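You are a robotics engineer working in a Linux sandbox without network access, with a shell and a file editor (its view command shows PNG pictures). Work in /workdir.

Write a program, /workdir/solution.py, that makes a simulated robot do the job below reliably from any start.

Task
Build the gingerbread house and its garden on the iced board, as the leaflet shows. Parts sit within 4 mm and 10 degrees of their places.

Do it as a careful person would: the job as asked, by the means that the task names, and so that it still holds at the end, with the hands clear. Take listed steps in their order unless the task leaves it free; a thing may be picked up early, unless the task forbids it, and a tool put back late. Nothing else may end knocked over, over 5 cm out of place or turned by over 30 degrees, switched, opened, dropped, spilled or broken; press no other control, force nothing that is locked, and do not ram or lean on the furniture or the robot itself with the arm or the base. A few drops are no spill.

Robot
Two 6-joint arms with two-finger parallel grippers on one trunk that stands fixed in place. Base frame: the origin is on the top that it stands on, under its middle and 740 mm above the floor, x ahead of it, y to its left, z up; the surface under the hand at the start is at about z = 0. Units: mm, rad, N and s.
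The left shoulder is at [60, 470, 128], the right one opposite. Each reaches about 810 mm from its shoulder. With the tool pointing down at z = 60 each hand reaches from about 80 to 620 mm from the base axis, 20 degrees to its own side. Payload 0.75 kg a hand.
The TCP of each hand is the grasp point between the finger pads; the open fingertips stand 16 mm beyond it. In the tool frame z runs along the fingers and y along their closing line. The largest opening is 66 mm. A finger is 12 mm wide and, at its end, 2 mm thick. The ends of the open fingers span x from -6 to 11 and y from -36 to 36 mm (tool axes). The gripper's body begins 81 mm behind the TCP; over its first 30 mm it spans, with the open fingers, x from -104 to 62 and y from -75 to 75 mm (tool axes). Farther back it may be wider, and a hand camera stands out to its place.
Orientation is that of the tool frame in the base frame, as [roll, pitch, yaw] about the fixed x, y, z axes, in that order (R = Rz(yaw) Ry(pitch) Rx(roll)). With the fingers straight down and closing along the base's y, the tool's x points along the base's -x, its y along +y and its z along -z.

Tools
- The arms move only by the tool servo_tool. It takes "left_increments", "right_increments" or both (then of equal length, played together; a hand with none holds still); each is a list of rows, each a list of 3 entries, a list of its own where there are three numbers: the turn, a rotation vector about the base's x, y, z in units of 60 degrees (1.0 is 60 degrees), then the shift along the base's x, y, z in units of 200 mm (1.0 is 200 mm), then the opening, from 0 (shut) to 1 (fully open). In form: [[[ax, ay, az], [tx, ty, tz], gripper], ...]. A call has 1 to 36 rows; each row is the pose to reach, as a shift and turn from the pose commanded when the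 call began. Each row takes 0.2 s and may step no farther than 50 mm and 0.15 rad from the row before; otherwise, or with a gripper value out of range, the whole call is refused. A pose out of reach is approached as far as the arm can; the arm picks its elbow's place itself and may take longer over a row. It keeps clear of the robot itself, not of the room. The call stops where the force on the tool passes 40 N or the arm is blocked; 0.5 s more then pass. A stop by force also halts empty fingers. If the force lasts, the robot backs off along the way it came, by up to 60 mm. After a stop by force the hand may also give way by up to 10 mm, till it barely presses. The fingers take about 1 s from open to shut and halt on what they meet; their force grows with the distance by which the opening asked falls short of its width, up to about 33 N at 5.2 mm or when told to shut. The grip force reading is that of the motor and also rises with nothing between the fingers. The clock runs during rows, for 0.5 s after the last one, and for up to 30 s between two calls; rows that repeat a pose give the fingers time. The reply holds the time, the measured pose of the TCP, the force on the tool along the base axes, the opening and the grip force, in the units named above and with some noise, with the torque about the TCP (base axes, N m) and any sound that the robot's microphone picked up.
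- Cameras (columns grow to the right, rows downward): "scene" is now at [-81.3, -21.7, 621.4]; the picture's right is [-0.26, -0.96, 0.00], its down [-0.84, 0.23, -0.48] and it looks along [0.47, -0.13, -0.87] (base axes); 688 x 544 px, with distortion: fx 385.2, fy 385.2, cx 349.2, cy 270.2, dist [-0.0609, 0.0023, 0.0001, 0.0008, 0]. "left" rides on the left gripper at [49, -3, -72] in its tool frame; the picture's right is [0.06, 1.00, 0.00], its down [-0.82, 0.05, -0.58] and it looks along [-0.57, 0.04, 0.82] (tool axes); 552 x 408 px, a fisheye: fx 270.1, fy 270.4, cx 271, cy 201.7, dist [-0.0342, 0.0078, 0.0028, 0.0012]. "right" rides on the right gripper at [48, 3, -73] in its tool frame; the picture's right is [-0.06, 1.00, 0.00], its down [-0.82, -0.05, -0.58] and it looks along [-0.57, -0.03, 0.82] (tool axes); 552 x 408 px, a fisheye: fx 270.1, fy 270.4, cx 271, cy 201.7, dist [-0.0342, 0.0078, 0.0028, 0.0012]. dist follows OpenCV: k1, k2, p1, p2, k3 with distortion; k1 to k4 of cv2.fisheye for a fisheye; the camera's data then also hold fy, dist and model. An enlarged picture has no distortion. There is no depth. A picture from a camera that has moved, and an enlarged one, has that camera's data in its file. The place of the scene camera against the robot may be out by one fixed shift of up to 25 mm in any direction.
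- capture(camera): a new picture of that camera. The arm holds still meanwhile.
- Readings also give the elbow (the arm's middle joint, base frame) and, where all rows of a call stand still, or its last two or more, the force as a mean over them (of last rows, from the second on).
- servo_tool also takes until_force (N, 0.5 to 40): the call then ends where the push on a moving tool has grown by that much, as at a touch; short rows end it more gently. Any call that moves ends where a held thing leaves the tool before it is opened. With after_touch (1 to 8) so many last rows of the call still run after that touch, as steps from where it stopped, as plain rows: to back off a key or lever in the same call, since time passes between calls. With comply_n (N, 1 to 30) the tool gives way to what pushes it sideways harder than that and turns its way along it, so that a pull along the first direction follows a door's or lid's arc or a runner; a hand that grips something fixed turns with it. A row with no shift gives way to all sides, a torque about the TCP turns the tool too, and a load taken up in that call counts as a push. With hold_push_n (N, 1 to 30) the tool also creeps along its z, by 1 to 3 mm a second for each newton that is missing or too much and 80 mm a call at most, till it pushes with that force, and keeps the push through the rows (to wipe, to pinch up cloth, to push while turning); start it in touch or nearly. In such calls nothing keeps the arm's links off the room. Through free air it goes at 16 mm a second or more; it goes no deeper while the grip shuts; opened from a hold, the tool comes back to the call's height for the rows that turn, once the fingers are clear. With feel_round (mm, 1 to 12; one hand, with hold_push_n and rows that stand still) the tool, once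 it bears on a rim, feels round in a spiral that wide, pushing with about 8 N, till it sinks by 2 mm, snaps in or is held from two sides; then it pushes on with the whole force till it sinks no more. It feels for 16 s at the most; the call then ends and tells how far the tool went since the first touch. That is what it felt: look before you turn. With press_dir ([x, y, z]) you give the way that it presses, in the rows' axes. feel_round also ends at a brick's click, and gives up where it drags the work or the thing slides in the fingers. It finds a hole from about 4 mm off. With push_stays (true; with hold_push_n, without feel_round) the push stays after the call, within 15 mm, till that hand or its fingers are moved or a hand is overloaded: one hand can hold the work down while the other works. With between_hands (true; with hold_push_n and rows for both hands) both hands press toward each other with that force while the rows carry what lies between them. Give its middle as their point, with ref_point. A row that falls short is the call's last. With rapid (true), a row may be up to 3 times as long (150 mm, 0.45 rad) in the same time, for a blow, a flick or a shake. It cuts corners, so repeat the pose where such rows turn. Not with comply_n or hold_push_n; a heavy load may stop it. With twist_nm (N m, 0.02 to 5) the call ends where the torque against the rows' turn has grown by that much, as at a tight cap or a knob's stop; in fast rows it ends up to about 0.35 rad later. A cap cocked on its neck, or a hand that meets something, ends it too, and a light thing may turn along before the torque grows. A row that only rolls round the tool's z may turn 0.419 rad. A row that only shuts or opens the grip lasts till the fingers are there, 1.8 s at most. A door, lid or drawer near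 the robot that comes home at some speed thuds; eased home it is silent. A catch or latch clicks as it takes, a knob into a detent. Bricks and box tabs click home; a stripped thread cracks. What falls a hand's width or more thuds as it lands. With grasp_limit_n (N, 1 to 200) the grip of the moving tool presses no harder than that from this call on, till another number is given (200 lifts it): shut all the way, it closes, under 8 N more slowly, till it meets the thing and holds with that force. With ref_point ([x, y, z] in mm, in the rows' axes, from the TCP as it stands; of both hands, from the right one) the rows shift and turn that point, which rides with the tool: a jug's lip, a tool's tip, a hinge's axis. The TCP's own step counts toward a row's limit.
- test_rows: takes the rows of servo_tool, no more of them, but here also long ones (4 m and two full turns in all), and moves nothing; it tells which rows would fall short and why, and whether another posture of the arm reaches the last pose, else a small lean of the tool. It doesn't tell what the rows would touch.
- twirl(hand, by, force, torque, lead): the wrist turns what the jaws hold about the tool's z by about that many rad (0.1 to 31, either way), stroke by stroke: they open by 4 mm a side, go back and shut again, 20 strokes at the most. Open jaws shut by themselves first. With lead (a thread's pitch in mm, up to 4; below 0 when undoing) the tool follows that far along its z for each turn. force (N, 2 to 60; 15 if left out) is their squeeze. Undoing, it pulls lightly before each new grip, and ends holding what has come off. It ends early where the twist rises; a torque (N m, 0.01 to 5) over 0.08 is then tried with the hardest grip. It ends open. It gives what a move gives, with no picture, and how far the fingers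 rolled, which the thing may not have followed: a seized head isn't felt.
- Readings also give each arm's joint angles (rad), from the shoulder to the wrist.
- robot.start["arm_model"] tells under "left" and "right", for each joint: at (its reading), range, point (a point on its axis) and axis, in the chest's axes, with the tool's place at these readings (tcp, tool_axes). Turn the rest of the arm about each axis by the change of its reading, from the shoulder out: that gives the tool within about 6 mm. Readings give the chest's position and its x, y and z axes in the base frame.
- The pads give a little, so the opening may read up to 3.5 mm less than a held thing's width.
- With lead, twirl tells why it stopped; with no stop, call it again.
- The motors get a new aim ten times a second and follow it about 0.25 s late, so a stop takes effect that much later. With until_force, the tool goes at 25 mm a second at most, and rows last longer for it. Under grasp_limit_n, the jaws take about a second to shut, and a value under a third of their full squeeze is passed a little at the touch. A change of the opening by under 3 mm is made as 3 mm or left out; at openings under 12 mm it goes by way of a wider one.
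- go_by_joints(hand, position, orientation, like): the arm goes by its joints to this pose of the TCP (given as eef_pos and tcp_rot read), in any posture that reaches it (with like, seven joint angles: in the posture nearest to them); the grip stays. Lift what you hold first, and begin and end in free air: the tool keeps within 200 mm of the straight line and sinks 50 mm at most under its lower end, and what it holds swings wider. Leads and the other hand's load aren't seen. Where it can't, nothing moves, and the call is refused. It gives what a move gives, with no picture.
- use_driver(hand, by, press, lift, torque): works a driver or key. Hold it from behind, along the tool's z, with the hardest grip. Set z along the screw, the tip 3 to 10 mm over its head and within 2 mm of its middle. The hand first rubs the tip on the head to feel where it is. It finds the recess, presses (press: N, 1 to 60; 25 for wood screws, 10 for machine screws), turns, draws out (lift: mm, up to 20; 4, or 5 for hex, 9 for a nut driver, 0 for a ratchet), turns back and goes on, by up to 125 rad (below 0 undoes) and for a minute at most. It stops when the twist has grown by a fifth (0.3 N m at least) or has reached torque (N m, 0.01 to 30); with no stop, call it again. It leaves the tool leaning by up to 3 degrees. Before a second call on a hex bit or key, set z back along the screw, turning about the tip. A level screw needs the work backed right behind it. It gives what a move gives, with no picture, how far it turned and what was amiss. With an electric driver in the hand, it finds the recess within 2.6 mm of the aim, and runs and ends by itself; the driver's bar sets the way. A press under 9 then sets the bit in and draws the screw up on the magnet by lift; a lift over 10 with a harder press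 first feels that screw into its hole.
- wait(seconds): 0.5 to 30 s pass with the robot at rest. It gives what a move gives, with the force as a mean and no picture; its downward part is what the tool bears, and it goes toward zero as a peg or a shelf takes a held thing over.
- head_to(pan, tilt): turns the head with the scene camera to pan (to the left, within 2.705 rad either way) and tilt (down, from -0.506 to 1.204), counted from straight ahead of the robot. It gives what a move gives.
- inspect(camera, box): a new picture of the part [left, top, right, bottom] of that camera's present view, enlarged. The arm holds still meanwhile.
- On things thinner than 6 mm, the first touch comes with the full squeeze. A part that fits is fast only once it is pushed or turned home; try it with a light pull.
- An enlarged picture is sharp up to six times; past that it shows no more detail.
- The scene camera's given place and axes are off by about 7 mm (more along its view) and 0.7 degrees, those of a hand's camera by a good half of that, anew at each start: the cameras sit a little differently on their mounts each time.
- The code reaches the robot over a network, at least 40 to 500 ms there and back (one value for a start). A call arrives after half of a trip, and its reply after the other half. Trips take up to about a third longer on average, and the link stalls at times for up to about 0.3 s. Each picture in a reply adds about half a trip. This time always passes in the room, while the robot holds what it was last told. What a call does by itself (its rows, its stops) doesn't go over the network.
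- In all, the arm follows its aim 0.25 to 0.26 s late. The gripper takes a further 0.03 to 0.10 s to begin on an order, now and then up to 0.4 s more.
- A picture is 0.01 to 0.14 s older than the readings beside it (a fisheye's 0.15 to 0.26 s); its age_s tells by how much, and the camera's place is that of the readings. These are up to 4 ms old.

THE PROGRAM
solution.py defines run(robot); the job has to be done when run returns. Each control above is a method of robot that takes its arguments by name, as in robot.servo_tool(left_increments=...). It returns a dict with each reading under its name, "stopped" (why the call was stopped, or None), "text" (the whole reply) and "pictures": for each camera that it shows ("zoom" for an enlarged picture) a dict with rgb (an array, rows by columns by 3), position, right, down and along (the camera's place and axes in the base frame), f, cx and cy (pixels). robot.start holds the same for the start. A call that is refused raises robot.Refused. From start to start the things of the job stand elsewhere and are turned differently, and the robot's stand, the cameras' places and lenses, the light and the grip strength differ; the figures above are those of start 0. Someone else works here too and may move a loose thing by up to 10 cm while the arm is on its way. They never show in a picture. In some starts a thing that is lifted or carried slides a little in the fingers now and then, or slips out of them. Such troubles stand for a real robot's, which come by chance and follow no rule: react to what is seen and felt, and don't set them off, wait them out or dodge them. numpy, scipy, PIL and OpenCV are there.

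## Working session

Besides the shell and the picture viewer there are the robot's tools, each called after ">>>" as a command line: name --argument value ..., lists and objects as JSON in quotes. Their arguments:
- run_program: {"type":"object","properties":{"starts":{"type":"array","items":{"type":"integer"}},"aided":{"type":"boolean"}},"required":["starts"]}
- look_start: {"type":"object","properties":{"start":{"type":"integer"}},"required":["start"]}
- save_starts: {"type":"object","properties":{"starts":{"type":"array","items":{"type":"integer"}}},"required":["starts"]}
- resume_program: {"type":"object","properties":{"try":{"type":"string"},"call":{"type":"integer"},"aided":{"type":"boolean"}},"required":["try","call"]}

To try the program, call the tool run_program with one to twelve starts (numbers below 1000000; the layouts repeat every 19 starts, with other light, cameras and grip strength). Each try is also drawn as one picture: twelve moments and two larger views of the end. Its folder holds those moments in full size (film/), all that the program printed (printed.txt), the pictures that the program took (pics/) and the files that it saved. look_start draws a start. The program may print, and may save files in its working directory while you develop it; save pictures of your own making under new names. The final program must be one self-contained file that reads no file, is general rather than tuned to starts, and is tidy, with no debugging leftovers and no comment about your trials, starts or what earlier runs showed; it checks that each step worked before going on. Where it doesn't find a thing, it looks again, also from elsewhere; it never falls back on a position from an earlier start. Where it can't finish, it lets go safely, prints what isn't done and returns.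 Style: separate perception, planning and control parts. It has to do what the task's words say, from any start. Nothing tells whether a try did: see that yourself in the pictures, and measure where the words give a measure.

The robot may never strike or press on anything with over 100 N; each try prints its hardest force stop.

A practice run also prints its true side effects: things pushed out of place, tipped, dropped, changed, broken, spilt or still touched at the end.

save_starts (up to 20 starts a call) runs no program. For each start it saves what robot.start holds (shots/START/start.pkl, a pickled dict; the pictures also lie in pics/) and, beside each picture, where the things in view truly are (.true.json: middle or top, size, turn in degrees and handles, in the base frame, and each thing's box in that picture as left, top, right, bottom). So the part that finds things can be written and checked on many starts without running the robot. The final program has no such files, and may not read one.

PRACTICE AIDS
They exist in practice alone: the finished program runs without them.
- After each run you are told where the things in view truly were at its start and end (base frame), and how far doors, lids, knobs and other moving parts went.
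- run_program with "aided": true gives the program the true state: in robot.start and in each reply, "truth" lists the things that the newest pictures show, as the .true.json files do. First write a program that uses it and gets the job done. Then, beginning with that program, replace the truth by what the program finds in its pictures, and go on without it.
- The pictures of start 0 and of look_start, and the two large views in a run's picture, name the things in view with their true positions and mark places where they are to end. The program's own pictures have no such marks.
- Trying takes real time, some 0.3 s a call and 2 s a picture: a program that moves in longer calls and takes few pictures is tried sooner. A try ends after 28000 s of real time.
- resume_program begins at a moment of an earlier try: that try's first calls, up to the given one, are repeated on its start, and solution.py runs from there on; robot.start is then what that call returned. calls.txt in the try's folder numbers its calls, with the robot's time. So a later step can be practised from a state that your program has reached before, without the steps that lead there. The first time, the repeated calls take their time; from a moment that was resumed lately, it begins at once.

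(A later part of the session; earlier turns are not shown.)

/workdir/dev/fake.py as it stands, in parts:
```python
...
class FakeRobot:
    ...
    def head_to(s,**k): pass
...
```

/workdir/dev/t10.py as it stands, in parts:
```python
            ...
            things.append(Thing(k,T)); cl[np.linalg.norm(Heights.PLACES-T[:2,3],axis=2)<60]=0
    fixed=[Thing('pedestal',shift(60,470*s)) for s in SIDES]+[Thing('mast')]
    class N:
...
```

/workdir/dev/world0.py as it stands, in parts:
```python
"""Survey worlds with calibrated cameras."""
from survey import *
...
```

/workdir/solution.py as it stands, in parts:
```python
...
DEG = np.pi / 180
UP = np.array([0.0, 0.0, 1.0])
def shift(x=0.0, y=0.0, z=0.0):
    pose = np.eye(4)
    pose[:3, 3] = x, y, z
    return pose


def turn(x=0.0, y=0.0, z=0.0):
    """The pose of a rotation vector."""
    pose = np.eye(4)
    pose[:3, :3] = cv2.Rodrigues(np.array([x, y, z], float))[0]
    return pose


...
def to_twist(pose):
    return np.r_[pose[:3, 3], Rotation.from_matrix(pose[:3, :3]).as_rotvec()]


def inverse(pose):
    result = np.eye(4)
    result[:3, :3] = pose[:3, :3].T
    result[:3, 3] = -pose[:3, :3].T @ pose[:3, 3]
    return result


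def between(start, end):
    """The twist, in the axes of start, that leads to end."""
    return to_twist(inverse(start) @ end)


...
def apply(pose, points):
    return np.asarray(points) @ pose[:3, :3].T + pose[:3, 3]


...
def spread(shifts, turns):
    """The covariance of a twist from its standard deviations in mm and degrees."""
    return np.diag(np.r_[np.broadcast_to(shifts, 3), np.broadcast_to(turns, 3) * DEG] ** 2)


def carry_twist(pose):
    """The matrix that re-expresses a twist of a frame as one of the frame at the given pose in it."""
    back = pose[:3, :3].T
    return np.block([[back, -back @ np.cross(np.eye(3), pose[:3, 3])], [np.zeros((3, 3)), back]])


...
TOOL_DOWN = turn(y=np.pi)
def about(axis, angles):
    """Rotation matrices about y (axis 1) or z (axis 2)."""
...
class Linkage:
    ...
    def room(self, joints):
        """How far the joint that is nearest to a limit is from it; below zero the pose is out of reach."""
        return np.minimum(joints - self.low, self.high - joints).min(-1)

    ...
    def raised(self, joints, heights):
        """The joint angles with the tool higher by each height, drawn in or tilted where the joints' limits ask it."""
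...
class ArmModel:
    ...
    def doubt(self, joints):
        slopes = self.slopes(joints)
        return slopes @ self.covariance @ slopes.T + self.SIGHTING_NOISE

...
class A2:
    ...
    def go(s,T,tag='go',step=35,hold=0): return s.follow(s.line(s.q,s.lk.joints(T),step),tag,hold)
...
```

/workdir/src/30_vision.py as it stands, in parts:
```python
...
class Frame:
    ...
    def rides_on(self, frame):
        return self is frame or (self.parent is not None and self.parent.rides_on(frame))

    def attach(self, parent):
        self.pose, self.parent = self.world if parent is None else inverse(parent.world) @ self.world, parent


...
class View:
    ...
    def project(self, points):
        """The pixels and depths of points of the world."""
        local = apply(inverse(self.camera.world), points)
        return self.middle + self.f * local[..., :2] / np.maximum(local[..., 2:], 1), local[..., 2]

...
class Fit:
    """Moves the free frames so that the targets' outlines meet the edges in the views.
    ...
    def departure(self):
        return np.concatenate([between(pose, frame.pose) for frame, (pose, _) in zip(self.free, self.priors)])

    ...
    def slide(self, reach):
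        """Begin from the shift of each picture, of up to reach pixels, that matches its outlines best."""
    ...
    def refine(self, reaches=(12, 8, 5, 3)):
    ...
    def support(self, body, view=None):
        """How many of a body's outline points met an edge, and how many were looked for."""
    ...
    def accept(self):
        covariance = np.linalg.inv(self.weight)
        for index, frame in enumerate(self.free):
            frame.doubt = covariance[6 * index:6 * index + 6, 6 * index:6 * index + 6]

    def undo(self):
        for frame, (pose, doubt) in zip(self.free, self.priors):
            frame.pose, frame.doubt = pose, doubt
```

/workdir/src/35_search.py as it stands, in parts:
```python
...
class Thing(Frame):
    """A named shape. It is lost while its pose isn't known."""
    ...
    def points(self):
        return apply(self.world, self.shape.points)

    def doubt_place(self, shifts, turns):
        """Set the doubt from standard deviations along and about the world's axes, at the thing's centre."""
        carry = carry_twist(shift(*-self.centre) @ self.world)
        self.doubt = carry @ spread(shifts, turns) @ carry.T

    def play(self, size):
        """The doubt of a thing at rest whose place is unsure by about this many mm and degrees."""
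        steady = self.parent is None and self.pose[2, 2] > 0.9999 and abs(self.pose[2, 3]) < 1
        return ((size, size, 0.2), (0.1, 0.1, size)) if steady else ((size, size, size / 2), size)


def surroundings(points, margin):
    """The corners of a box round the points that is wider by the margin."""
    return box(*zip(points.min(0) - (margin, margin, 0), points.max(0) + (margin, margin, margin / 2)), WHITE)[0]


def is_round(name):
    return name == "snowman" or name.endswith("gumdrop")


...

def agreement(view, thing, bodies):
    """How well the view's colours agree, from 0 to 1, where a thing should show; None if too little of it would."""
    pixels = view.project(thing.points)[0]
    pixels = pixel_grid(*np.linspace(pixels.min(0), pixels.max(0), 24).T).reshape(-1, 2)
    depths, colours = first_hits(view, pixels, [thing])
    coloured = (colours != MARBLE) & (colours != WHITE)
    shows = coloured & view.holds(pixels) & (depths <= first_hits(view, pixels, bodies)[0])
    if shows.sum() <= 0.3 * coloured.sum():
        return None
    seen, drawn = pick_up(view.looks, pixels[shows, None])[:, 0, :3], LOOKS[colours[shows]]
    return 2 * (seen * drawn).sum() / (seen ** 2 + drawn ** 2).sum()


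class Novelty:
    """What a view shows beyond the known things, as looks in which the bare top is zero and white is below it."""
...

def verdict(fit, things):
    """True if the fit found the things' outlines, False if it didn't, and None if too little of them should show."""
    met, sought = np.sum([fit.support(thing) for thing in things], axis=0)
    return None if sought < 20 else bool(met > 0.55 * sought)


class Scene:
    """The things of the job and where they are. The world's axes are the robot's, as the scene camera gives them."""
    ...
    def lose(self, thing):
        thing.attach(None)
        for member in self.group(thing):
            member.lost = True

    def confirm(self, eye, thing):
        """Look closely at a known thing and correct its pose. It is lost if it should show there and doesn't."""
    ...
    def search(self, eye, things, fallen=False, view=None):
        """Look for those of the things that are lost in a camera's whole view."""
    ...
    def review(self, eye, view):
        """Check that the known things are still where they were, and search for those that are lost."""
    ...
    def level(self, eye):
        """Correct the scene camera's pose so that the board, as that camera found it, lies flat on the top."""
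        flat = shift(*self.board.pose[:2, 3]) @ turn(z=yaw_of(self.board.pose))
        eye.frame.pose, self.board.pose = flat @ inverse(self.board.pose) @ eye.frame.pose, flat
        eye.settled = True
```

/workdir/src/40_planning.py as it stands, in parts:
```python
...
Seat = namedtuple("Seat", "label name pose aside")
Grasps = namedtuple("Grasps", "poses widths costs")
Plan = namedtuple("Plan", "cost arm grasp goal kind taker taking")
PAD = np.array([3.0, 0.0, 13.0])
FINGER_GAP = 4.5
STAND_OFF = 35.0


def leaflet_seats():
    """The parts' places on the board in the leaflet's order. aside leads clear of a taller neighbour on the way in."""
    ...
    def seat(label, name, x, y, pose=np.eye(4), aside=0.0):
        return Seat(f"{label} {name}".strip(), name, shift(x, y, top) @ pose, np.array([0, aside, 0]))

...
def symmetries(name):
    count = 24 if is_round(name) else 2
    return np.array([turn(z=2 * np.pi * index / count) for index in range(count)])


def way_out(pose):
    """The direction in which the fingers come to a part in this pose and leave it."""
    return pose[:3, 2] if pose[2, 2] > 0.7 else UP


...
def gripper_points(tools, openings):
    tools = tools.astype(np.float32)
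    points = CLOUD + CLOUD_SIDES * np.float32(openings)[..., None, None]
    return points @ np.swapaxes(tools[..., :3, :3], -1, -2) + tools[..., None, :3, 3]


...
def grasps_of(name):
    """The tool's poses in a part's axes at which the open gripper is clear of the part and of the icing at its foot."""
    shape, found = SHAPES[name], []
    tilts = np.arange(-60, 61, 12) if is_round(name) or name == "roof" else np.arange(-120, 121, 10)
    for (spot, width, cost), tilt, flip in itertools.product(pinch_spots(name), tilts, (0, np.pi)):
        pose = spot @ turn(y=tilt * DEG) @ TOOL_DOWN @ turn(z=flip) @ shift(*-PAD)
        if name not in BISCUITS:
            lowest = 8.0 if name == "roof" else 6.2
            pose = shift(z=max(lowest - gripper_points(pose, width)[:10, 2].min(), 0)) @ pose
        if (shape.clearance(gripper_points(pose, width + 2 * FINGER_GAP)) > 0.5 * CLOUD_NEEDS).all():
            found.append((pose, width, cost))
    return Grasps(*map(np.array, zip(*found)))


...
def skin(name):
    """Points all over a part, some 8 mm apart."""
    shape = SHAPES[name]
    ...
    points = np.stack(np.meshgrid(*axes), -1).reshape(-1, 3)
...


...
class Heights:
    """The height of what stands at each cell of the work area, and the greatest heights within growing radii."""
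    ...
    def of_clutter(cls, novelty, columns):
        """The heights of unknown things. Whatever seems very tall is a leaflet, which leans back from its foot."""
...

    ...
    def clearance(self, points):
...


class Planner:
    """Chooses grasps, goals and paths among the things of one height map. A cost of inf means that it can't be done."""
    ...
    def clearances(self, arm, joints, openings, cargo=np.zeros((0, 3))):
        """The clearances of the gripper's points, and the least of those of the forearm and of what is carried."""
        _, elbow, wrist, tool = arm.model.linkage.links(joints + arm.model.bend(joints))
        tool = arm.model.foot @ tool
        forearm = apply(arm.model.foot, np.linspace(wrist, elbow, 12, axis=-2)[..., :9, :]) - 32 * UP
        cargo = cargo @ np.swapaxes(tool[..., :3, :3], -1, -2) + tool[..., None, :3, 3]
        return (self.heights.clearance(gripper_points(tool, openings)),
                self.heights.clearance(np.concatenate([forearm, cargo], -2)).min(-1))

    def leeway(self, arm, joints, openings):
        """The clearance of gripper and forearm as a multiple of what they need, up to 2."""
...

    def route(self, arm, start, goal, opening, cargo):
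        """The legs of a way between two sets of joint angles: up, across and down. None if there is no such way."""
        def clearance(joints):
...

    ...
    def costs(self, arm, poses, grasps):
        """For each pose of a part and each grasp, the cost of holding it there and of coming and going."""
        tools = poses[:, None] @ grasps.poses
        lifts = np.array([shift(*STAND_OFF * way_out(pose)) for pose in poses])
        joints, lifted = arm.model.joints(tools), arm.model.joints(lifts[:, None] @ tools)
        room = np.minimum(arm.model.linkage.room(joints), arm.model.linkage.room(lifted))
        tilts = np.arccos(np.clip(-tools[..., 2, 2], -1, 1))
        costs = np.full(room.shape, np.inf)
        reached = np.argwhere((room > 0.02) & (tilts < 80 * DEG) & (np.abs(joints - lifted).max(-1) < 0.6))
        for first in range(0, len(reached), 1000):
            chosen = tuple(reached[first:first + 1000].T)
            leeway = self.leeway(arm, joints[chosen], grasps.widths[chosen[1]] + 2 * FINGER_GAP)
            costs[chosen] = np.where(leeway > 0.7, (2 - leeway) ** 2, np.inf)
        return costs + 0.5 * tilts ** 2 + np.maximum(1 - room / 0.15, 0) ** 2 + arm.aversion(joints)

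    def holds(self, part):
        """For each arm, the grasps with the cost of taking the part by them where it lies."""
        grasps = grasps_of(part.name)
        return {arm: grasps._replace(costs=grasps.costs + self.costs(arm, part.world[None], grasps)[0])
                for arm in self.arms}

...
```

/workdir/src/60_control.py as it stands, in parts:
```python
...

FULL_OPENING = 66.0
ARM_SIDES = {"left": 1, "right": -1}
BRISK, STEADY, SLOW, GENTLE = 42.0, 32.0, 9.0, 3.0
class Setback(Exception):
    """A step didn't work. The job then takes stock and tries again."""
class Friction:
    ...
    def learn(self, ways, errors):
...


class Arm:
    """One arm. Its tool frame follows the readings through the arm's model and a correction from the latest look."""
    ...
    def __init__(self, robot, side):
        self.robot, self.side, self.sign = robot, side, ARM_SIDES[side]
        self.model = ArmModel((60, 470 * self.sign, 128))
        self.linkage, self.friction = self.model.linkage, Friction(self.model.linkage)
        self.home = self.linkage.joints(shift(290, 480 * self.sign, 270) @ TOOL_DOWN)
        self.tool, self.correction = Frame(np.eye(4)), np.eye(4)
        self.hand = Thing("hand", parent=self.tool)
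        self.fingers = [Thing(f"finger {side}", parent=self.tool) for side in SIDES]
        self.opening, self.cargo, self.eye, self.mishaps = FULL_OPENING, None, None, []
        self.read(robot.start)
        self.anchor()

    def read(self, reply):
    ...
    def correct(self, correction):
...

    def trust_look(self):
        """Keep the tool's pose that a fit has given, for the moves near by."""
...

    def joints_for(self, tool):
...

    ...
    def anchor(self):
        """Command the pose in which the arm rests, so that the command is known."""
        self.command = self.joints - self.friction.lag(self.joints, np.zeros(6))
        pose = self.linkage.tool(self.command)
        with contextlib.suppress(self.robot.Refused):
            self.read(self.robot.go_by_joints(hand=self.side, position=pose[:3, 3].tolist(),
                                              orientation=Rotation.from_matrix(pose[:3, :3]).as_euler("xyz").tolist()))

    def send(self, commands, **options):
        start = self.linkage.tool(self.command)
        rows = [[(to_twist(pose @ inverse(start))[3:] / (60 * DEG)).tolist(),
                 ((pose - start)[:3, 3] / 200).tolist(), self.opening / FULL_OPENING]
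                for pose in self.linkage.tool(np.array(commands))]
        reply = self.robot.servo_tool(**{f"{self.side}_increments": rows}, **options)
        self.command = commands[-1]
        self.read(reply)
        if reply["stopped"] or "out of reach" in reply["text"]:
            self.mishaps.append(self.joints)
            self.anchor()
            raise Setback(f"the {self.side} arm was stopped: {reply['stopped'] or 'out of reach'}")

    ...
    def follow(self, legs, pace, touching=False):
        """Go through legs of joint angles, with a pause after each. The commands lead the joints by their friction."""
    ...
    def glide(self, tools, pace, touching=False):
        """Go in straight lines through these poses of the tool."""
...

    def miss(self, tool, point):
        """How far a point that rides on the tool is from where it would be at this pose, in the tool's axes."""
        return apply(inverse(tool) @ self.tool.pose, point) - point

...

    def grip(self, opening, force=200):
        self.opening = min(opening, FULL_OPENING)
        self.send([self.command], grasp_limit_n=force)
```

```bash
cd /workdir && python - <<'E'
s=open('src/40_planning.py').read()
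s=s.replace('Grasps = namedtuple("Grasps", "poses widths costs")','Grasps = namedtuple("Grasps", "poses widths lifts costs")')
s=s.replace('STAND_OFF = 35.0\n','')
s=s.replace('''            found.append((pose, width, cost))
''','''            lifts = np.arange(30, 150, 5)
            shut = gripper_points(pose, 0)[:80] + lifts[:, None, None] * UP
            lift = lifts[(shape.clearance(shut.reshape(-1, 3)).reshape(len(lifts), -1).min(1) > 5).argmax()]
            found.append((pose, width, lift, cost))
''')
s=s.replace('''        lifts = np.array([shift(*STAND_OFF * way_out(pose)) for pose in poses])
        joints, lifted = arm.model.joints(tools), arm.model.joints(lifts[:, None] @ tools)
''','''        lifted = tools.copy()
        lifted[..., :3, 3] += np.array([way_out(pose) for pose in poses])[:, None] * grasps.lifts[:, None]
        joints, lifted = arm.model.joints(tools), arm.model.joints(lifted)
''')
s=s.replace('''    def holds(self, part):''','''    def vantage(self, arm, target):
        """The joint angles from which the hand's camera sees the target and the arm's model has the most to learn."""
        sight, tools = inverse(arm.tool.world) @ arm.eye.frame.world, []
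        for tilt, heading, yaw, distance in itertools.product((0.2, 0.6), range(6), np.arange(12) / 2, (270, 340)):
            attitude = turn(z=heading) @ turn(y=tilt) @ turn(z=yaw) @ TOOL_DOWN @ turn(*to_twist(sight)[3:])
            tools.append(shift(*target) @ attitude @ shift(z=-distance) @ inverse(sight))
        tools, best = np.array(tools), (-np.inf, None)
        joints = arm.model.joints(tools[tools[:, 2, 3] > (150 if arm.model.sightings else 195)])
        joints = joints[arm.linkage.room(joints) > 0.12]
        for posture in joints[self.leeway(arm, joints, FULL_OPENING) >= 2]:
            gain = np.linalg.slogdet(arm.model.doubt(posture))[1] if arm.model.sightings else 0
            best = max(best, (gain - 0.4 * np.abs(posture - arm.joints).max(), posture), key=lambda entry: entry[0])
        return best[1]

    def holds(self, part):''')
s=s.replace("arm.model.linkage","arm.linkage")
open('src/40_planning.py','w').write(s)

s=open('src/60_control.py').read()
old=s[s.index("    def miss(self"):s.index("    def grip(self")]
new='''    def miss(self, tool, frame):
        """The twist by which a frame that rides on the tool is off where it would be with the tool at this pose."""
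        return between(tool @ frame, self.tool.pose @ frame)

    def settle(self, tool, frame, slack):
        """Correct the tool's pose until the frame is within the slack of its place along each of its axes."""
        for _ in range(3):
            if (np.abs(self.miss(tool, frame)) > np.r_[slack, [0.6 * DEG] * 3]).any():
                self.glide([tool], GENTLE)
        LOG("settle", self.side, self.miss(tool, frame) / np.repeat([1, DEG], 3))

'''
s=s.replace(old,new)
s=s.replace('FULL_OPENING = 66.0\n','')
open('src/60_control.py','w').write(s)
s=open('src/40_planning.py').read()
s=s.replace("FINGER_GAP = 4.5\n","FULL_OPENING, FINGER_GAP = 66.0, 4.5\n")
open('src/40_planning.py','w').write(s)
E
cat > src/70_job.py <<'E'


# ======================================================================================================================
# The job
# ======================================================================================================================

def misplacement(part, goal):
    """How far a part is from a goal, as a share of what is accepted."""
    twists = np.array([between(pose, part.world) for pose in goal @ symmetries(part.name)])
    distance = np.linalg.norm(part.centre - apply(goal, part.shape.centre))
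    angle = np.linalg.norm(twists[:, 3:5] if is_round(part.name) else twists[:, 3:], axis=1).min()
    return max(distance / 3.2, angle / (8 * DEG))


class Job:
    TRIES, HOVER = 6, 12.0

    def __init__(self, robot):
        self.robot, self.scene, self.seats = robot, Scene(), leaflet_seats()
        self.arms = [Arm(robot, side) for side in ARM_SIDES]
        self.columns = [Thing("mast")] + [Thing("pedestal", shift(*arm.linkage.shoulder[:2])) for arm in self.arms]
        self.head, self.clutter = None, np.zeros(Heights.SIZE, np.float32)

    # Getting ready

    def wake(self):
        """Bring the arms out of the scene camera's way, and find the things."""
        for arm in self.arms:
            rise = np.linspace(0, max(245 - arm.tool.pose[2, 3], 0), 3)
            arm.follow([arm.linkage.raised(arm.joints, rise), [arm.home]], BRISK)
        self.robot.head_to(pan=0, tilt=1.05)
        self.head = Eye(self.robot, "scene")
        for arm in self.arms:
            arm.eye = Eye(self.robot, arm.side, arm.hand)
            self.scene.grippers += [arm.hand, *arm.fingers]
        self.scene.search(self.head, [self.scene.board])
        self.scene.level(self.head)
        self.take_stock()

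    def calibrate(self, arm):
        """Learn where the hand's camera sits from the fingers, and the arm's errors from the board."""
        board = self.scene.board
        for visit in range(12):
            if len(arm.model.sightings) < 6:
                self.travel(arm, self.planner(arm).vantage(arm, board.centre))
                if visit == 0:
                    self.align_eye(arm)
                arm.tool.doubt = spread(15, 4)
                fit = Fit([arm.tool], [(arm.eye.view(board.points), [board])], self.scene.bodies)
                if verdict(fit.slide(30 if len(arm.model.sightings) > 2 else 80).refine((20, 12, 8, 5, 3)), [board]):
                    fit.accept()
                    misfit = arm.model.learn(arm.joints, arm.tool.pose, arm.tool.doubt)
                    LOG("learn", arm.side, misfit)
                LOG("calibrate", arm.side, fit.departure() / np.repeat([1, DEG], 3), fit=fit)
                arm.correct(np.eye(4))
        self.travel(arm, arm.home)

    def align_eye(self, arm):
        arm.eye.frame.doubt = spread(3.5, 0.8)
        for opening in (20, 42, FULL_OPENING):
            arm.grip(opening)
            ends = box((-15, 15), np.multiply(SIDES, opening / 2 + 18), (-22, 22), BLACK)[0]
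            fit = Fit([arm.eye.frame], [(arm.eye.view(apply(arm.tool.pose, ends)), arm.fingers)], arm.fingers)
            if verdict(fit.slide(30).refine(), arm.fingers):
                fit.accept()
            else:
                fit.undo()
            LOG("align", arm.side, fit.departure() / np.repeat([1, DEG], 3), fit=fit)

    # Looking and moving

    def take_stock(self):
        """With the arms out of the way, check the known things, search for lost ones and map what else is about."""
        for arm in self.arms:
            self.check_cargo(arm)
            if np.abs(arm.joints - arm.home).max() > 0.05:
                self.travel(arm, arm.home)
        view = self.head.view()
        self.scene.review(self.head, view)
        self.clutter = Heights.of_clutter(Novelty(view, self.scene.bodies), self.columns)

    def check_cargo(self, arm):
        if arm.cargo and arm.width < arm.grasp.widths - 5.5:
            self.scene.lose(arm.cargo)
            arm.cargo = None
        return arm.cargo is not None

    def planner(self, arm=None, without=None):
        """A planner among all things but the given one; for one arm's moves, the other hand is among them."""
        bodies = self.columns + (self.scene.bodies if arm else self.scene.known)
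        bodies = [body for body in bodies if body is not without and not (arm and body.rides_on(arm.tool))]
        return Planner(Heights(self.clutter, bodies), self.arms)

    def travel(self, arm, joints, descend=True):
        cargo = apply(arm.cargo.pose, skin(arm.cargo.name)) if arm.cargo else np.zeros((0, 3))
        legs = self.planner(arm).route(arm, arm.joints, joints, max(arm.width, arm.opening), cargo)
        if legs is None and joints is arm.home:
            legs = [arm.linkage.raised(arm.joints, np.arange(0.0, 181, 20)), [joints]]
        if legs is None:
            arm.mishaps.append(joints)
            raise Setback("there is no free way")
        arm.follow(legs[:None if descend else 2], STEADY if arm.cargo else BRISK)

    def look(self, arm, part, focus, reach, at_board):
        """Find how a part lies to the tool, and at the board how both lie to that. The part's doubt must be set."""
        board = self.scene.board
        arm.correct(np.eye(4))
        arm.tool.doubt = arm.model.doubt(arm.joints) + spread(0.6, 0.15)
        views = [eye.view(surroundings(focus, 18)) for eye in (arm.eye, self.head)[:1 + at_board]]
        loose = [part] if part.rides_on(arm.tool) or at_board else [part, arm.tool]
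        fit = Fit(loose, [(view, [part]) for view in views], self.scene.bodies).slide(reach).refine((14, 9, 5, 3))
        if at_board and verdict(fit, [part]):
            board.doubt_place(*board.play(0.5))
            sights = [(views[0], [part, board]), (views[1], [part, board, *arm.fingers])]
            Fit([part, arm.tool, board], sights, self.scene.bodies).refine((9, 5, 3))
            fit = Fit([part, arm.tool, board], sights, self.scene.bodies).refine((3,))
        seen = any(verdict(fit, [part], view) for view in views)
        LOG("look", part.name, seen, between(fit.priors[0][0], part.pose), arm=arm, fit=fit)
        if not seen:
            fit.undo()
        arm.trust_look()
        return seen

    # Handling a part

    def take(self, arm, part, grasp, way):
        """Grip a part, coming from the side to which the way points."""
        arm.opening = min(grasp.widths + 2 * FINGER_GAP, FULL_OPENING)
        self.travel(arm, arm.joints_for(shift(*way) @ part.world @ grasp.poses))
        part.doubt_place(*part.play(2))
        if not self.look(arm, part, part.points, 45, False):
            raise Setback(f"the {part.name} isn't where it was")
        tool = part.world @ grasp.poses
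        arm.glide([shift(*way) @ tool, tool], SLOW)
        arm.settle(tool, shift(*PAD), (1.3, 0.9, 1.3))
        if np.linalg.norm(arm.miss(tool, shift(*PAD))[:3]) > 3:
            arm.mishaps.append(arm.joints)
            raise Setback(f"the fingers didn't get round the {part.name}")
        arm.grip(0, 6 if is_round(part.name) else 200)
        LOG("gripped", part.name, arm.width, grasp.widths)
        if not -4.5 < arm.width - grasp.widths < 2.5:
            arm.mishaps.append(arm.joints)
            arm.grip(grasp.widths + 2 * FINGER_GAP)
            raise Setback(f"the fingers missed the {part.name}")
        part.parent, part.pose = arm.tool, inverse(grasp.poses)
        arm.cargo, arm.grasp = part, grasp

    def release(self, arm, way):
        arm.cargo = None
        arm.grip(arm.grasp.widths + 2 * FINGER_GAP)
        arm.glide([shift(*way) @ arm.tool.pose], SLOW)

    def look_at_cargo(self, arm, goal, slack):
        part = arm.cargo
        if not self.check_cargo(arm):
            raise Setback(f"the {part.name} slipped out")
        carry = carry_twist(shift(*-PAD) @ part.pose)
        part.doubt = carry @ spread((slack, 0.4, slack), (1, 1.5 * slack, 1)) @ carry.T
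        focus = np.r_[part.points, apply(goal, part.shape.points)]
        if not self.look(arm, part, focus, 12 * slack, True):
            raise Setback(f"the {part.name} isn't seen in the fingers")

    def set_down(self, arm, goal, aside, parent):
        """Carry the cargo over its goal, line it up by sight, lower it and let go."""
        part, way = arm.cargo, way_out(goal)

        def tool(height, offset=0):
            return shift(*height * way + offset) @ goal @ inverse(part.pose)

        self.travel(arm, arm.joints_for(tool(self.HOVER, aside)), descend=False)
        self.look_at_cargo(arm, goal, 3)
        self.travel(arm, arm.joints_for(tool(self.HOVER, aside)))
        self.look_at_cargo(arm, goal, 1)
        arm.settle(tool(self.HOVER), part.pose, (0.7, 0.45, 2))
        arm.glide([tool(0.3)], GENTLE, touching=True)
        miss = arm.miss(tool(0), part.pose)
        LOG("lowered", part.name, miss / np.repeat([1, DEG], 3))
        if miss[2] > 2.5:
            arm.glide([tool(self.HOVER)], SLOW)
            raise Setback(f"the {part.name} didn't go home")
        part.parent, part.pose = None, goal
        part.attach(parent)
        self.release(arm, arm.grasp.lifts * way)
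        part.doubt_place(*part.play(2))
        if not self.look(arm, part, part.points, 30, True):
            raise Setback(f"the {part.name} didn't stay")
        LOG("placed", part.name, between(goal, part.world) / np.repeat([1, DEG], 3))

    def hand_over(self, plan):
        giver, part = plan.arm, plan.arm.cargo
        self.travel(giver, giver.joints_for(plan.goal @ inverse(part.pose)))
        self.look_at_cargo(giver, plan.goal, 3)
        self.take(plan.taker, part, plan.taking, -60 * (part.world @ plan.taking.poses)[:3, 2])
        self.release(giver, -60 * giver.tool.pose[:3, 2])
        self.travel(giver, giver.home)

    # The leaflet's steps

    def goal_of(self, seat):
        return self.scene.board.world @ seat.pose

    def filler(self, seat):
        """The part that sits in a seat, if one does."""
        return next((part for part in self.scene.known
                     if part.name == seat.name and misplacement(part, self.goal_of(seat)) < 1), None)

    def choose(self, seat):
        """The part for a seat, and the plan for it."""
        goal, options = self.goal_of(seat), []
        seated = [self.filler(other) for other in self.seats]
        parts = [part for part in self.scene.known if part.name == seat.name and part not in seated]
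        for arm in self.arms:
            if arm.cargo:
                held = Grasps(*(np.array([value]) for value in (inverse(arm.cargo.pose), *arm.grasp[1:])))
                return arm.cargo, self.planner(without=arm.cargo).plan(seat.name, {arm: held}, goal)
        for part in [part for part in parts if np.linalg.norm(part.centre - goal[:3, 3]) < 12 + np.linalg.norm(part.shape.centre)] or parts:
            planner = self.planner(without=part)
            options.append((part, planner.plan(seat.name, planner.holds(part), goal)))
        if not options:
            raise Setback(f"no {seat.name} is to be seen")
        return min(options, key=lambda option: option[1].cost)

    def fill(self, seat):
        part, plan = self.choose(seat)
        if not plan.arm or not plan.arm.cargo:
            if not self.scene.confirm(self.head, part) and part.lost:
                raise Setback(f"the {part.name} has moved")
        if not plan.arm:
            raise Setback(f"the {part.name} can't be brought there")
        arm = plan.arm
        LOG("plan", seat.label, arm.side, plan.kind, plan.cost, to_twist(plan.grasp.poses), plan.grasp.lifts)
        if not arm.cargo:
            way = way_out(part.world)
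            self.take(arm, part, plan.grasp, plan.grasp.lifts * way)
            arm.glide([shift(*20 * way) @ arm.tool.pose], SLOW)
        if plan.kind == "hand":
            self.hand_over(plan)
        elif plan.kind == "top":
            self.set_down(arm, plan.goal, 0, None)
        else:
            board = self.scene.board
            self.set_down(arm, plan.goal, board.pose[:3, :3] @ seat.aside, board)

    def build(self):
        tries = dict.fromkeys((seat.label for seat in self.seats), 0)
        while seat := next((seat for seat in self.seats if tries[seat.label] < self.TRIES and not self.filler(seat)), None):
            tries[seat.label] += 1
            LOG("step", seat.label, job=self)
            try:
                self.fill(seat)
            except Setback as setback:
                print(f"{seat.label}: {setback}")
            self.take_stock()
        return [seat.label for seat in self.seats if not self.filler(seat)]


def run(robot):
    job = Job(robot)
    job.wake()
    for arm in job.arms:
        job.calibrate(arm)
    job.take_stock()
    missing = job.build()
    print("Not done: " + ", ".join(missing) if missing else "The house and its garden are built.")
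E
python - <<'E'
s=open('/workdir/src/35_search.py').read()
s=s.replace("def verdict(fit, things):","def verdict(fit, things, view=None):").replace("np.sum([fit.support(thing) for thing in things], axis=0)\n    return None","np.sum([fit.support(thing, view) for thing in things], axis=0)\n    return None")
open('/workdir/src/35_search.py','w').write(s)
s=open('/workdir/src/60_control.py').read()
s=s.replace("self.opening, self.cargo, self.eye, self.mishaps = FULL_OPENING, None, None, []","self.opening, self.mishaps = FULL_OPENING, []\n        self.eye = self.cargo = self.grasp = None")
open('/workdir/src/60_control.py','w').write(s)
E
cat > dev/devlog.py <<'E'


import time as _time, pickle as _pickle, os as _os, traceback as _tb
np.set_printoptions(suppress=True, linewidth=220, precision=2)
_S = dict(n=0, t0=_time.time(), robot=None, steps=0)
def _fmt(a):
    if isinstance(a, (float, np.floating)): return '%.2f' % a
    return str(a)
def _w(line):
    with open('log.txt', 'a') as f: f.write(line + '\n')
def _draw(fit, view):
    im = np.ascontiguousarray(view.rgb[:, :, ::-1].astype(np.uint8))
    for o, found, w in fit.matches:
        if o.view is view:
            px = view.project(apply(o.body.world, o.points))[0]; e = misfit(o, found, [])[0]
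            for p, ee, ww in zip(px, e, w):
                c = (0, 255, 0) if ww > 0 and abs(ee) < 1.5 else (0, 160, 255) if ww > 0 else (255, 0, 255)
                cv2.circle(im, (int(p[0] * 8), int(p[1] * 8)), 8, c, -1, cv2.LINE_AA, 3)
    return cv2.resize(im, (int(im.shape[1] * 544 / im.shape[0]), 544))
def LOG(tag, *a, fit=None, arm=None, job=None):
    R = _S['robot']
    if tag == 'agreement' and (a[1] is None or a[1] > .86): return
    line = '%4d c%d %s ' % (_time.time() - _S['t0'], R.n, tag) + ' '.join(map(_fmt, a))
    if arm is not None: line += ' corr ' + str(between(arm.model.tool(arm.joints), arm.tool.pose) / np.repeat([1, DEG], 3))
    if fit is not None:
        _S['n'] += 1
        line += ' #%d ' % _S['n'] + ' | '.join(' '.join('%d/%d' % fit.support(t, v) for t in ts[:4]) for v, ts in fit.sights)
        _os.makedirs('fits', exist_ok=True)
        cv2.imwrite('fits/%03d.jpg' % _S['n'], np.hstack([_draw(fit, v) for v, _ in fit.sights]), [1, 85])
    if job is not None:
        _S['steps'] += 1
        _os.makedirs('state', exist_ok=True)
        with open('state/%d.pkl' % R.n, 'wb') as f: _P(f).dump(job)
        if _S['steps'] > DEV.get('steps', 999): _w(line); raise _Done
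    _w(line)
class _Done(Exception): pass
class _P(_pickle.Pickler):
    def persistent_id(s, o):
        if o is _S['robot']: return 'robot'
        if isinstance(o, Shape): return next(k for k, v in SHAPES.items() if v is o)
        if isinstance(o, type) and globals().get(o.__name__) is o: return 'class ' + o.__name__
        if o is cv2: return 'cv2'
        if o is cv2.fisheye: return 'fisheye'
class _U(_pickle.Unpickler):
    def persistent_load(s, k):
        if k.startswith('class '): return globals()[k[6:]]
        return {'robot': _S['robot'], 'cv2': cv2, 'fisheye': cv2.fisheye}.get(k) or SHAPES[k]
class _Robot:
    def __init__(s, r): s.r = r; s.n = DEV.get('call', 0); s.start = r.start; s.Refused = r.Refused; s.spent = 0; s.truth = {}
    def __getattr__(s, name):
        def call(**k):
            t = _time.time()
            try: r = getattr(s.r, name)(**k)
            finally: s.n += 1; s.spent += _time.time() - t
            extra = [l for l in r['text'].split('\n') if not l.startswith(('left', 'right', 'time_s', 'chest', 'head pan')) and name in ('servo_tool', 'go_by_joints') and l.strip()]
            if r.get('stopped') or extra: _w('     c%d !! %s %s' % (s.n, r.get('stopped'), ' / '.join(extra)[:300]))
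            if 'truth' in r:
                with open('truth.pkl', 'ab') as f: _pickle.dump((s.n, r['truth']), f)
            return r
        return call
_run, _print = run, print
def print(*a): _w('     PRINT ' + ' '.join(map(str, a))); _print(*a)
def run(robot):
    R = _S['robot'] = _Robot(robot)
    try:
        if 'resume' in DEV:
            job = _U(open('/workdir/runs/%s/state/%d.pkl' % (DEV['resume'], DEV['call']), 'rb')).load()
            DEV.get('then', lambda job: print(job.build()))(job)
        else: DEV.get('run', _run)(R)
    except _Done: pass
    except Exception: _w(_tb.format_exc()); raise
    finally: print('real %.0f s, robot calls %.0f s, cpu %.0f s' % (_time.time() - _S['t0'], R.spent, _time.process_time()))
E
cat > build.sh <<'E'
#!/bin/bash
# usage: build.sh final | build.sh "dict(...)" [extra.py]
cd /workdir
if [ "$1" = final ]; then cat src/[0-9]*.py | grep -v '^ *LOG(' > solution.py
else (cat src/[0-9]*.py dev/devlog.py $2; echo "DEV = ${1:-dict()}") > solution.py; fi
python -c "import solution"
E
chmod +x build.sh; ./build.sh "dict(steps=2)"
```

```text
(no output)
```

>>> run_program --starts '[4]' --aided true

```text
start 4: the program ran to its end; ended at 179 s after 100 calls; force stops 0; side effects: ginger side0 is still touched; picture: runs/012_start4/film.png
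truly, at the start (base frame, mm): iced cake board middle [358.0, -37.0, 11.0], turned -89.0 degrees; window gable middle [490.0, 249.0, 62.0], turned -76.0 degrees; door gable middle [449.0, 239.0, 62.0], turned -76.0 degrees; gingerbread wall middle [367.0, 218.0, 40.0], turned -76.0 degrees; gingerbread wall middle [408.0, 229.0, 40.0], turned -76.0 degrees; gingerbread roof middle [128.0, 112.0, 10.0], turned -178.0 degrees; gingerbread roof middle [136.0, 300.0, 10.0], turned 150.0 degrees; gingerbread chimney middle [295.0, 199.0, 20.0], turned -1.0 degrees; gingerbread tree middle [460.0, -235.0, 50.0], turned -90.0 degrees; gingerbread tree middle [502.0, -235.0, 50.0], turned -90.0 degrees; gingerbread man middle [418.0, -235.0, 44.0], turned -90.0 degrees; sugar snowman middle [152.0, -325.0, 24.0], turned 146.0 degrees; gingerbread fence middle [334.0, -235.0, 29.0], turned -90.0 degrees; gingerbread fence middle [376.0, -235.0, 29.0], turned -90.0 degrees; red gumdrop middle [389.0, -391.0, 9.0], turned -17.0 degrees; red gumdrop middle [426.0, -330.0, 9.0], turned 17.0 degrees
truly, at the end (base frame, mm): iced cake board middle [358.0, -37.0, 11.0], turned -89.0 degrees; window gable middle [450.0, -36.0, 66.0], turned -89.0 degrees; door gable middle [449.0, 239.0, 62.0], turned -76.0 degrees; gingerbread wall middle [285.0, 476.0, 244.0], turned -2.0 degrees; gingerbread wall middle [408.0, 229.0, 40.0], turned -76.0 degrees; gingerbread roof middle [128.0, 112.0, 10.0], turned -178.0 degrees; gingerbread roof middle [136.0, 300.0, 10.0], turned 150.0 degrees; gingerbread chimney middle [295.0, 199.0, 20.0], turned -1.0 degrees; gingerbread tree middle [460.0, -235.0, 50.0], turned -90.0 degrees; gingerbread tree middle [502.0, -235.0, 50.0], turned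 -90.0 degrees; gingerbread man middle [418.0, -235.0, 44.0], turned -90.0 degrees; sugar snowman middle [152.0, -325.0, 24.0], turned 146.0 degrees; gingerbread fence middle [334.0, -235.0, 29.0], turned -90.0 degrees; gingerbread fence middle [376.0, -235.0, 29.0], turned -90.0 degrees; red gumdrop middle [389.0, -391.0, 9.0], turned -17.0 degrees; red gumdrop middle [426.0, -330.0, 9.0], turned 17.0 degrees
left wall: the wall isn't seen in the fingers
real 213 s, robot calls 189 s, cpu 25 s
```

```bash
cd /workdir && cat runs/012_start4/log.txt | cut -c1-220; cat > show.py <<'E'
import sys,glob,cv2,numpy as np
d=glob.glob('/workdir/runs/'+sys.argv[1]+'*')[0] if '_' not in sys.argv[1] else '/workdir/runs/'+sys.argv[1]
sc=float(sys.argv[2]); ims=[]
for n in sys.argv[3:]:
    im=cv2.imread(f'{d}/fits/{int(n):03d}.jpg'); im=cv2.resize(im,None,fx=sc,fy=sc,interpolation=cv2.INTER_AREA)
    cv2.putText(im,n,(4,18),0,.6,(0,255,255),2); ims.append(im)
rows=[[]]
for im in ims:
    if sum(i.shape[1] for i in rows[-1])+im.shape[1]>1560 and rows[-1]: rows.append([])
    rows[-1].append(im)
rows=[np.hstack(r) for r in rows]; W=max(r.shape[1] for r in rows)
cv2.imwrite('/workdir/v/a.png',np.vstack([np.pad(r,((0,0),(0,W-r.shape[1]),(0,0))) for r in rows]))
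E
```

```text
  15 c10 examine board [351. -32.] 0.85 0.98 #1 732/744
  20 c12 examine house rack [424. 236.] 0.97 0.94 #2 178/195 110/114 105/120 281/299
  24 c13 examine garden rack [ 416. -228.] 0.98 0.91 #3 224/287 176/181 179/187 85/89
  27 c14 examine roof [126. 113.] 0.97 0.95 #4 877/920
  29 c15 examine roof [130. 302.] 0.97 0.96 #5 864/903
  33 c16 examine chimney [291. 202.] 0.99 0.93 #6 136/146
  35 c17 examine snowman [ 150. -322.] 0.90 0.96 #7 140/146
  37 c18 examine red gumdrop [ 388. -387.] 0.99 1.00 #8 46/46
  38 c19 examine red gumdrop [ 425. -326.] 0.99 1.00 #9 45/45
  40 c20 examine yellow gumdrop [203.  98.] 0.99 1.00 #10 48/48
  42 c21 examine yellow gumdrop [ 504. -126.] 0.99 1.00 #11 42/42
  44 c22 examine green gumdrop [ 234. -202.] 0.99 1.00 #12 49/49
  46 c23 examine green gumdrop [ 275. -204.] 0.99 1.00 #13 48/48
  54 c26 align left [ 2.09  3.23 -0.86  0.14  0.18 -0.5 ] #14 153/155 160/160
  56 c28 align left [ 0.18 -0.09  0.27 -0.02 -0.12  0.07] #15 122/163 131/134
  59 c30 align left [ 0.09 -0.04  0.14 -0.   -0.06  0.03] #16 108/136 110/132
  60 c31 learn left 0.03
  60 c31 calibrate left [ 4.68  3.27 -6.97  1.96  1.07  0.79] #17 626/680
  68 c33 learn left 0.25
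  68 c33 calibrate left [ 5.32 -3.91  3.22  2.01 -0.69  0.03] #18 718/744
  73 c35 learn left 0.46
  73 c35 calibrate left [-0.46  0.69 -0.94  0.2   0.1   0.1 ] #19 496/597
  78 c37 learn left 0.64
  78 c37 calibrate left [ 0.89  0.4   0.51  0.06 -0.36  0.04] #20 605/659
  82 c39 learn left 0.70
  82 c39 calibrate left [ 0.05  0.78 -0.1   0.18 -0.24  0.14] #21 562/659
  86 c41 learn left 0.49
  86 c41 calibrate left [ 0.07  0.03 -0.01  0.16 -0.16  0.02] #22 583/670
  97 c45 align right [ 1.11 -1.02  2.33  0.5  -0.56  0.27] #23 151/154 148/152
 100 c47 align right [-0.39 -0.04  0.27  0.02  0.24 -0.15] #24 139/139 131/140
 103 c49 align right [-0.2  -0.01  0.08  0.    0.13 -0.06] #25 115/139 86/134
 104 c50 learn right 0.01
 104 c50 calibrate right [-3.88  2.8   0.7   0.52  0.2   0.3 ] #26 612/732
 108 c52 learn right 0.24
 108 c52 calibrate right [ 0.84 -0.9   0.01  0.02 -0.38 -0.04] #27 612/626
 113 c54 learn right 0.49
 113 c54 calibrate right [ 0.27 -0.85  0.28 -0.36 -0.38 -0.18] #28 527/634
 119 c56 learn right 0.51
 119 c56 calibrate right [ 0.13  0.04  0.19 -0.34 -0.03  0.07] #29 617/680
 126 c58 learn right 0.53
 126 c58 calibrate right [ 0.76 -0.34  0.14  0.11 -0.15 -0.11] #30 553/591
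 130 c60 learn right 0.54
 130 c60 calibrate right [-0.03 -0.28  0.15 -0.   -0.24 -0.01] #31 623/630
 134 c62 agreement fence 0.84
 134 c62 agreement fence 0.80
 134 c62 agreement tree 0.83
 134 c62 agreement tree 0.80
 135 c63 confirm tree True #32 214/221
 135 c63 agreement chimney 0.86
 135 c63 agreement snowman 0.72
 136 c64 confirm snowman True #33 139/144
 136 c64 agreement yellow gumdrop 0.82
 137 c64 step window gable
 138 c65 confirm window gable True #34 366/368
 138 c65 plan window gable left seat 0.27 [-3.9   0.   94.76  0.    2.62  0.  ] 35
 143 c67 look window gable True [-1.35 -0.48  1.29 -0.01  0.   -0.  ] corr [ 0.32 -0.09  0.77  0.03 -0.03 -0.  ] #35 196/206
 145 c68 settle left [-0.17  0.53  0.04 -0.22  0.01 -0.32]
 146 c69 gripped window gable 5.00 6.80
 154 c73 look window gable True [-0.01  0.06  0.    0.   -0.    0.  ] corr [-0.07  0.2   0.79  0.29 -0.21 -0.01] #36 81/134 607/687 | 430/507 507/848 46/53 2/2
 160 c76 look window gable True [-0.01  0.02  0.08  0.    0.   -0.  ] corr [ 0.99 -1.01  1.01 -0.03 -0.43  0.06] #37 68/141 588/689 | 422/507 487/704 47/49 1/3
 165 c79 settle left [-0.44 -0.79 -1.81 -0.13 -0.04  0.38]
 167 c80 lowered window gable [-0.52 -0.96 -0.47 -0.25  0.17 -0.06]
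 172 c84 look window gable True [ 0.   -0.05  0.1   0.    0.   -0.  ] corr [ 0.29 -1.04  0.06 -0.04 -0.21  0.12] #38 221/308 495/557 | 490/526 522/719 46/47 10/16
 172 c84 placed window gable [ 0.09 -0.52  0.38  0.56  0.06  0.09]
 178 c86 agreement fence 0.84
 178 c86 agreement fence 0.80
 178 c86 agreement tree 0.83
 178 c86 agreement tree 0.80
 178 c86 agreement chimney 0.86
 178 c86 agreement snowman 0.72
 179 c87 confirm snowman True #39 139/144
 179 c87 agreement yellow gumdrop 0.83
 179 c87 step left wall
 181 c88 confirm wall True #40 149/156
 181 c88 plan left wall left seat 0.03 [ 0.7   0.   55.32  0.    2.97  0.  ] 30
 186 c90 look wall True [ 0.2  -0.88  0.92 -0.02 -0.01  0.  ] corr [ 0.11  0.01  0.5  -0.01  0.    0.  ] #41 117/149
 188 c91 settle left [ 0.66 -0.14 -0.38 -0.03  0.25 -0.08]
 189 c92 gripped wall 4.80 6.80
 200 c96 look wall False [ 6.65  0.25 -4.45  0.01 -0.06  0.01] corr [0. 0. 0. 0. 0. 0.] #42 73/137 | 32/65
     PRINT left wall: the wall isn't seen in the fingers
 209 c98 agreement fence 0.84
 209 c98 agreement fence 0.80
 211 c99 confirm fence True #43 247/248
 211 c99 agreement tree 0.83
 211 c99 agreement tree 0.80
 211 c99 agreement chimney 0.86
 211 c99 agreement snowman 0.72
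 212 c100 confirm snowman True #44 139/144
 212 c100 agreement yellow gumdrop 0.83
 212 c100 step left wall
     PRINT real 213 s, robot calls 189 s, cpu 25 s
```

```bash
cd /workdir && python show.py 012_start4 0.95 35 41 36 37 42
```

```text
(no output)
```

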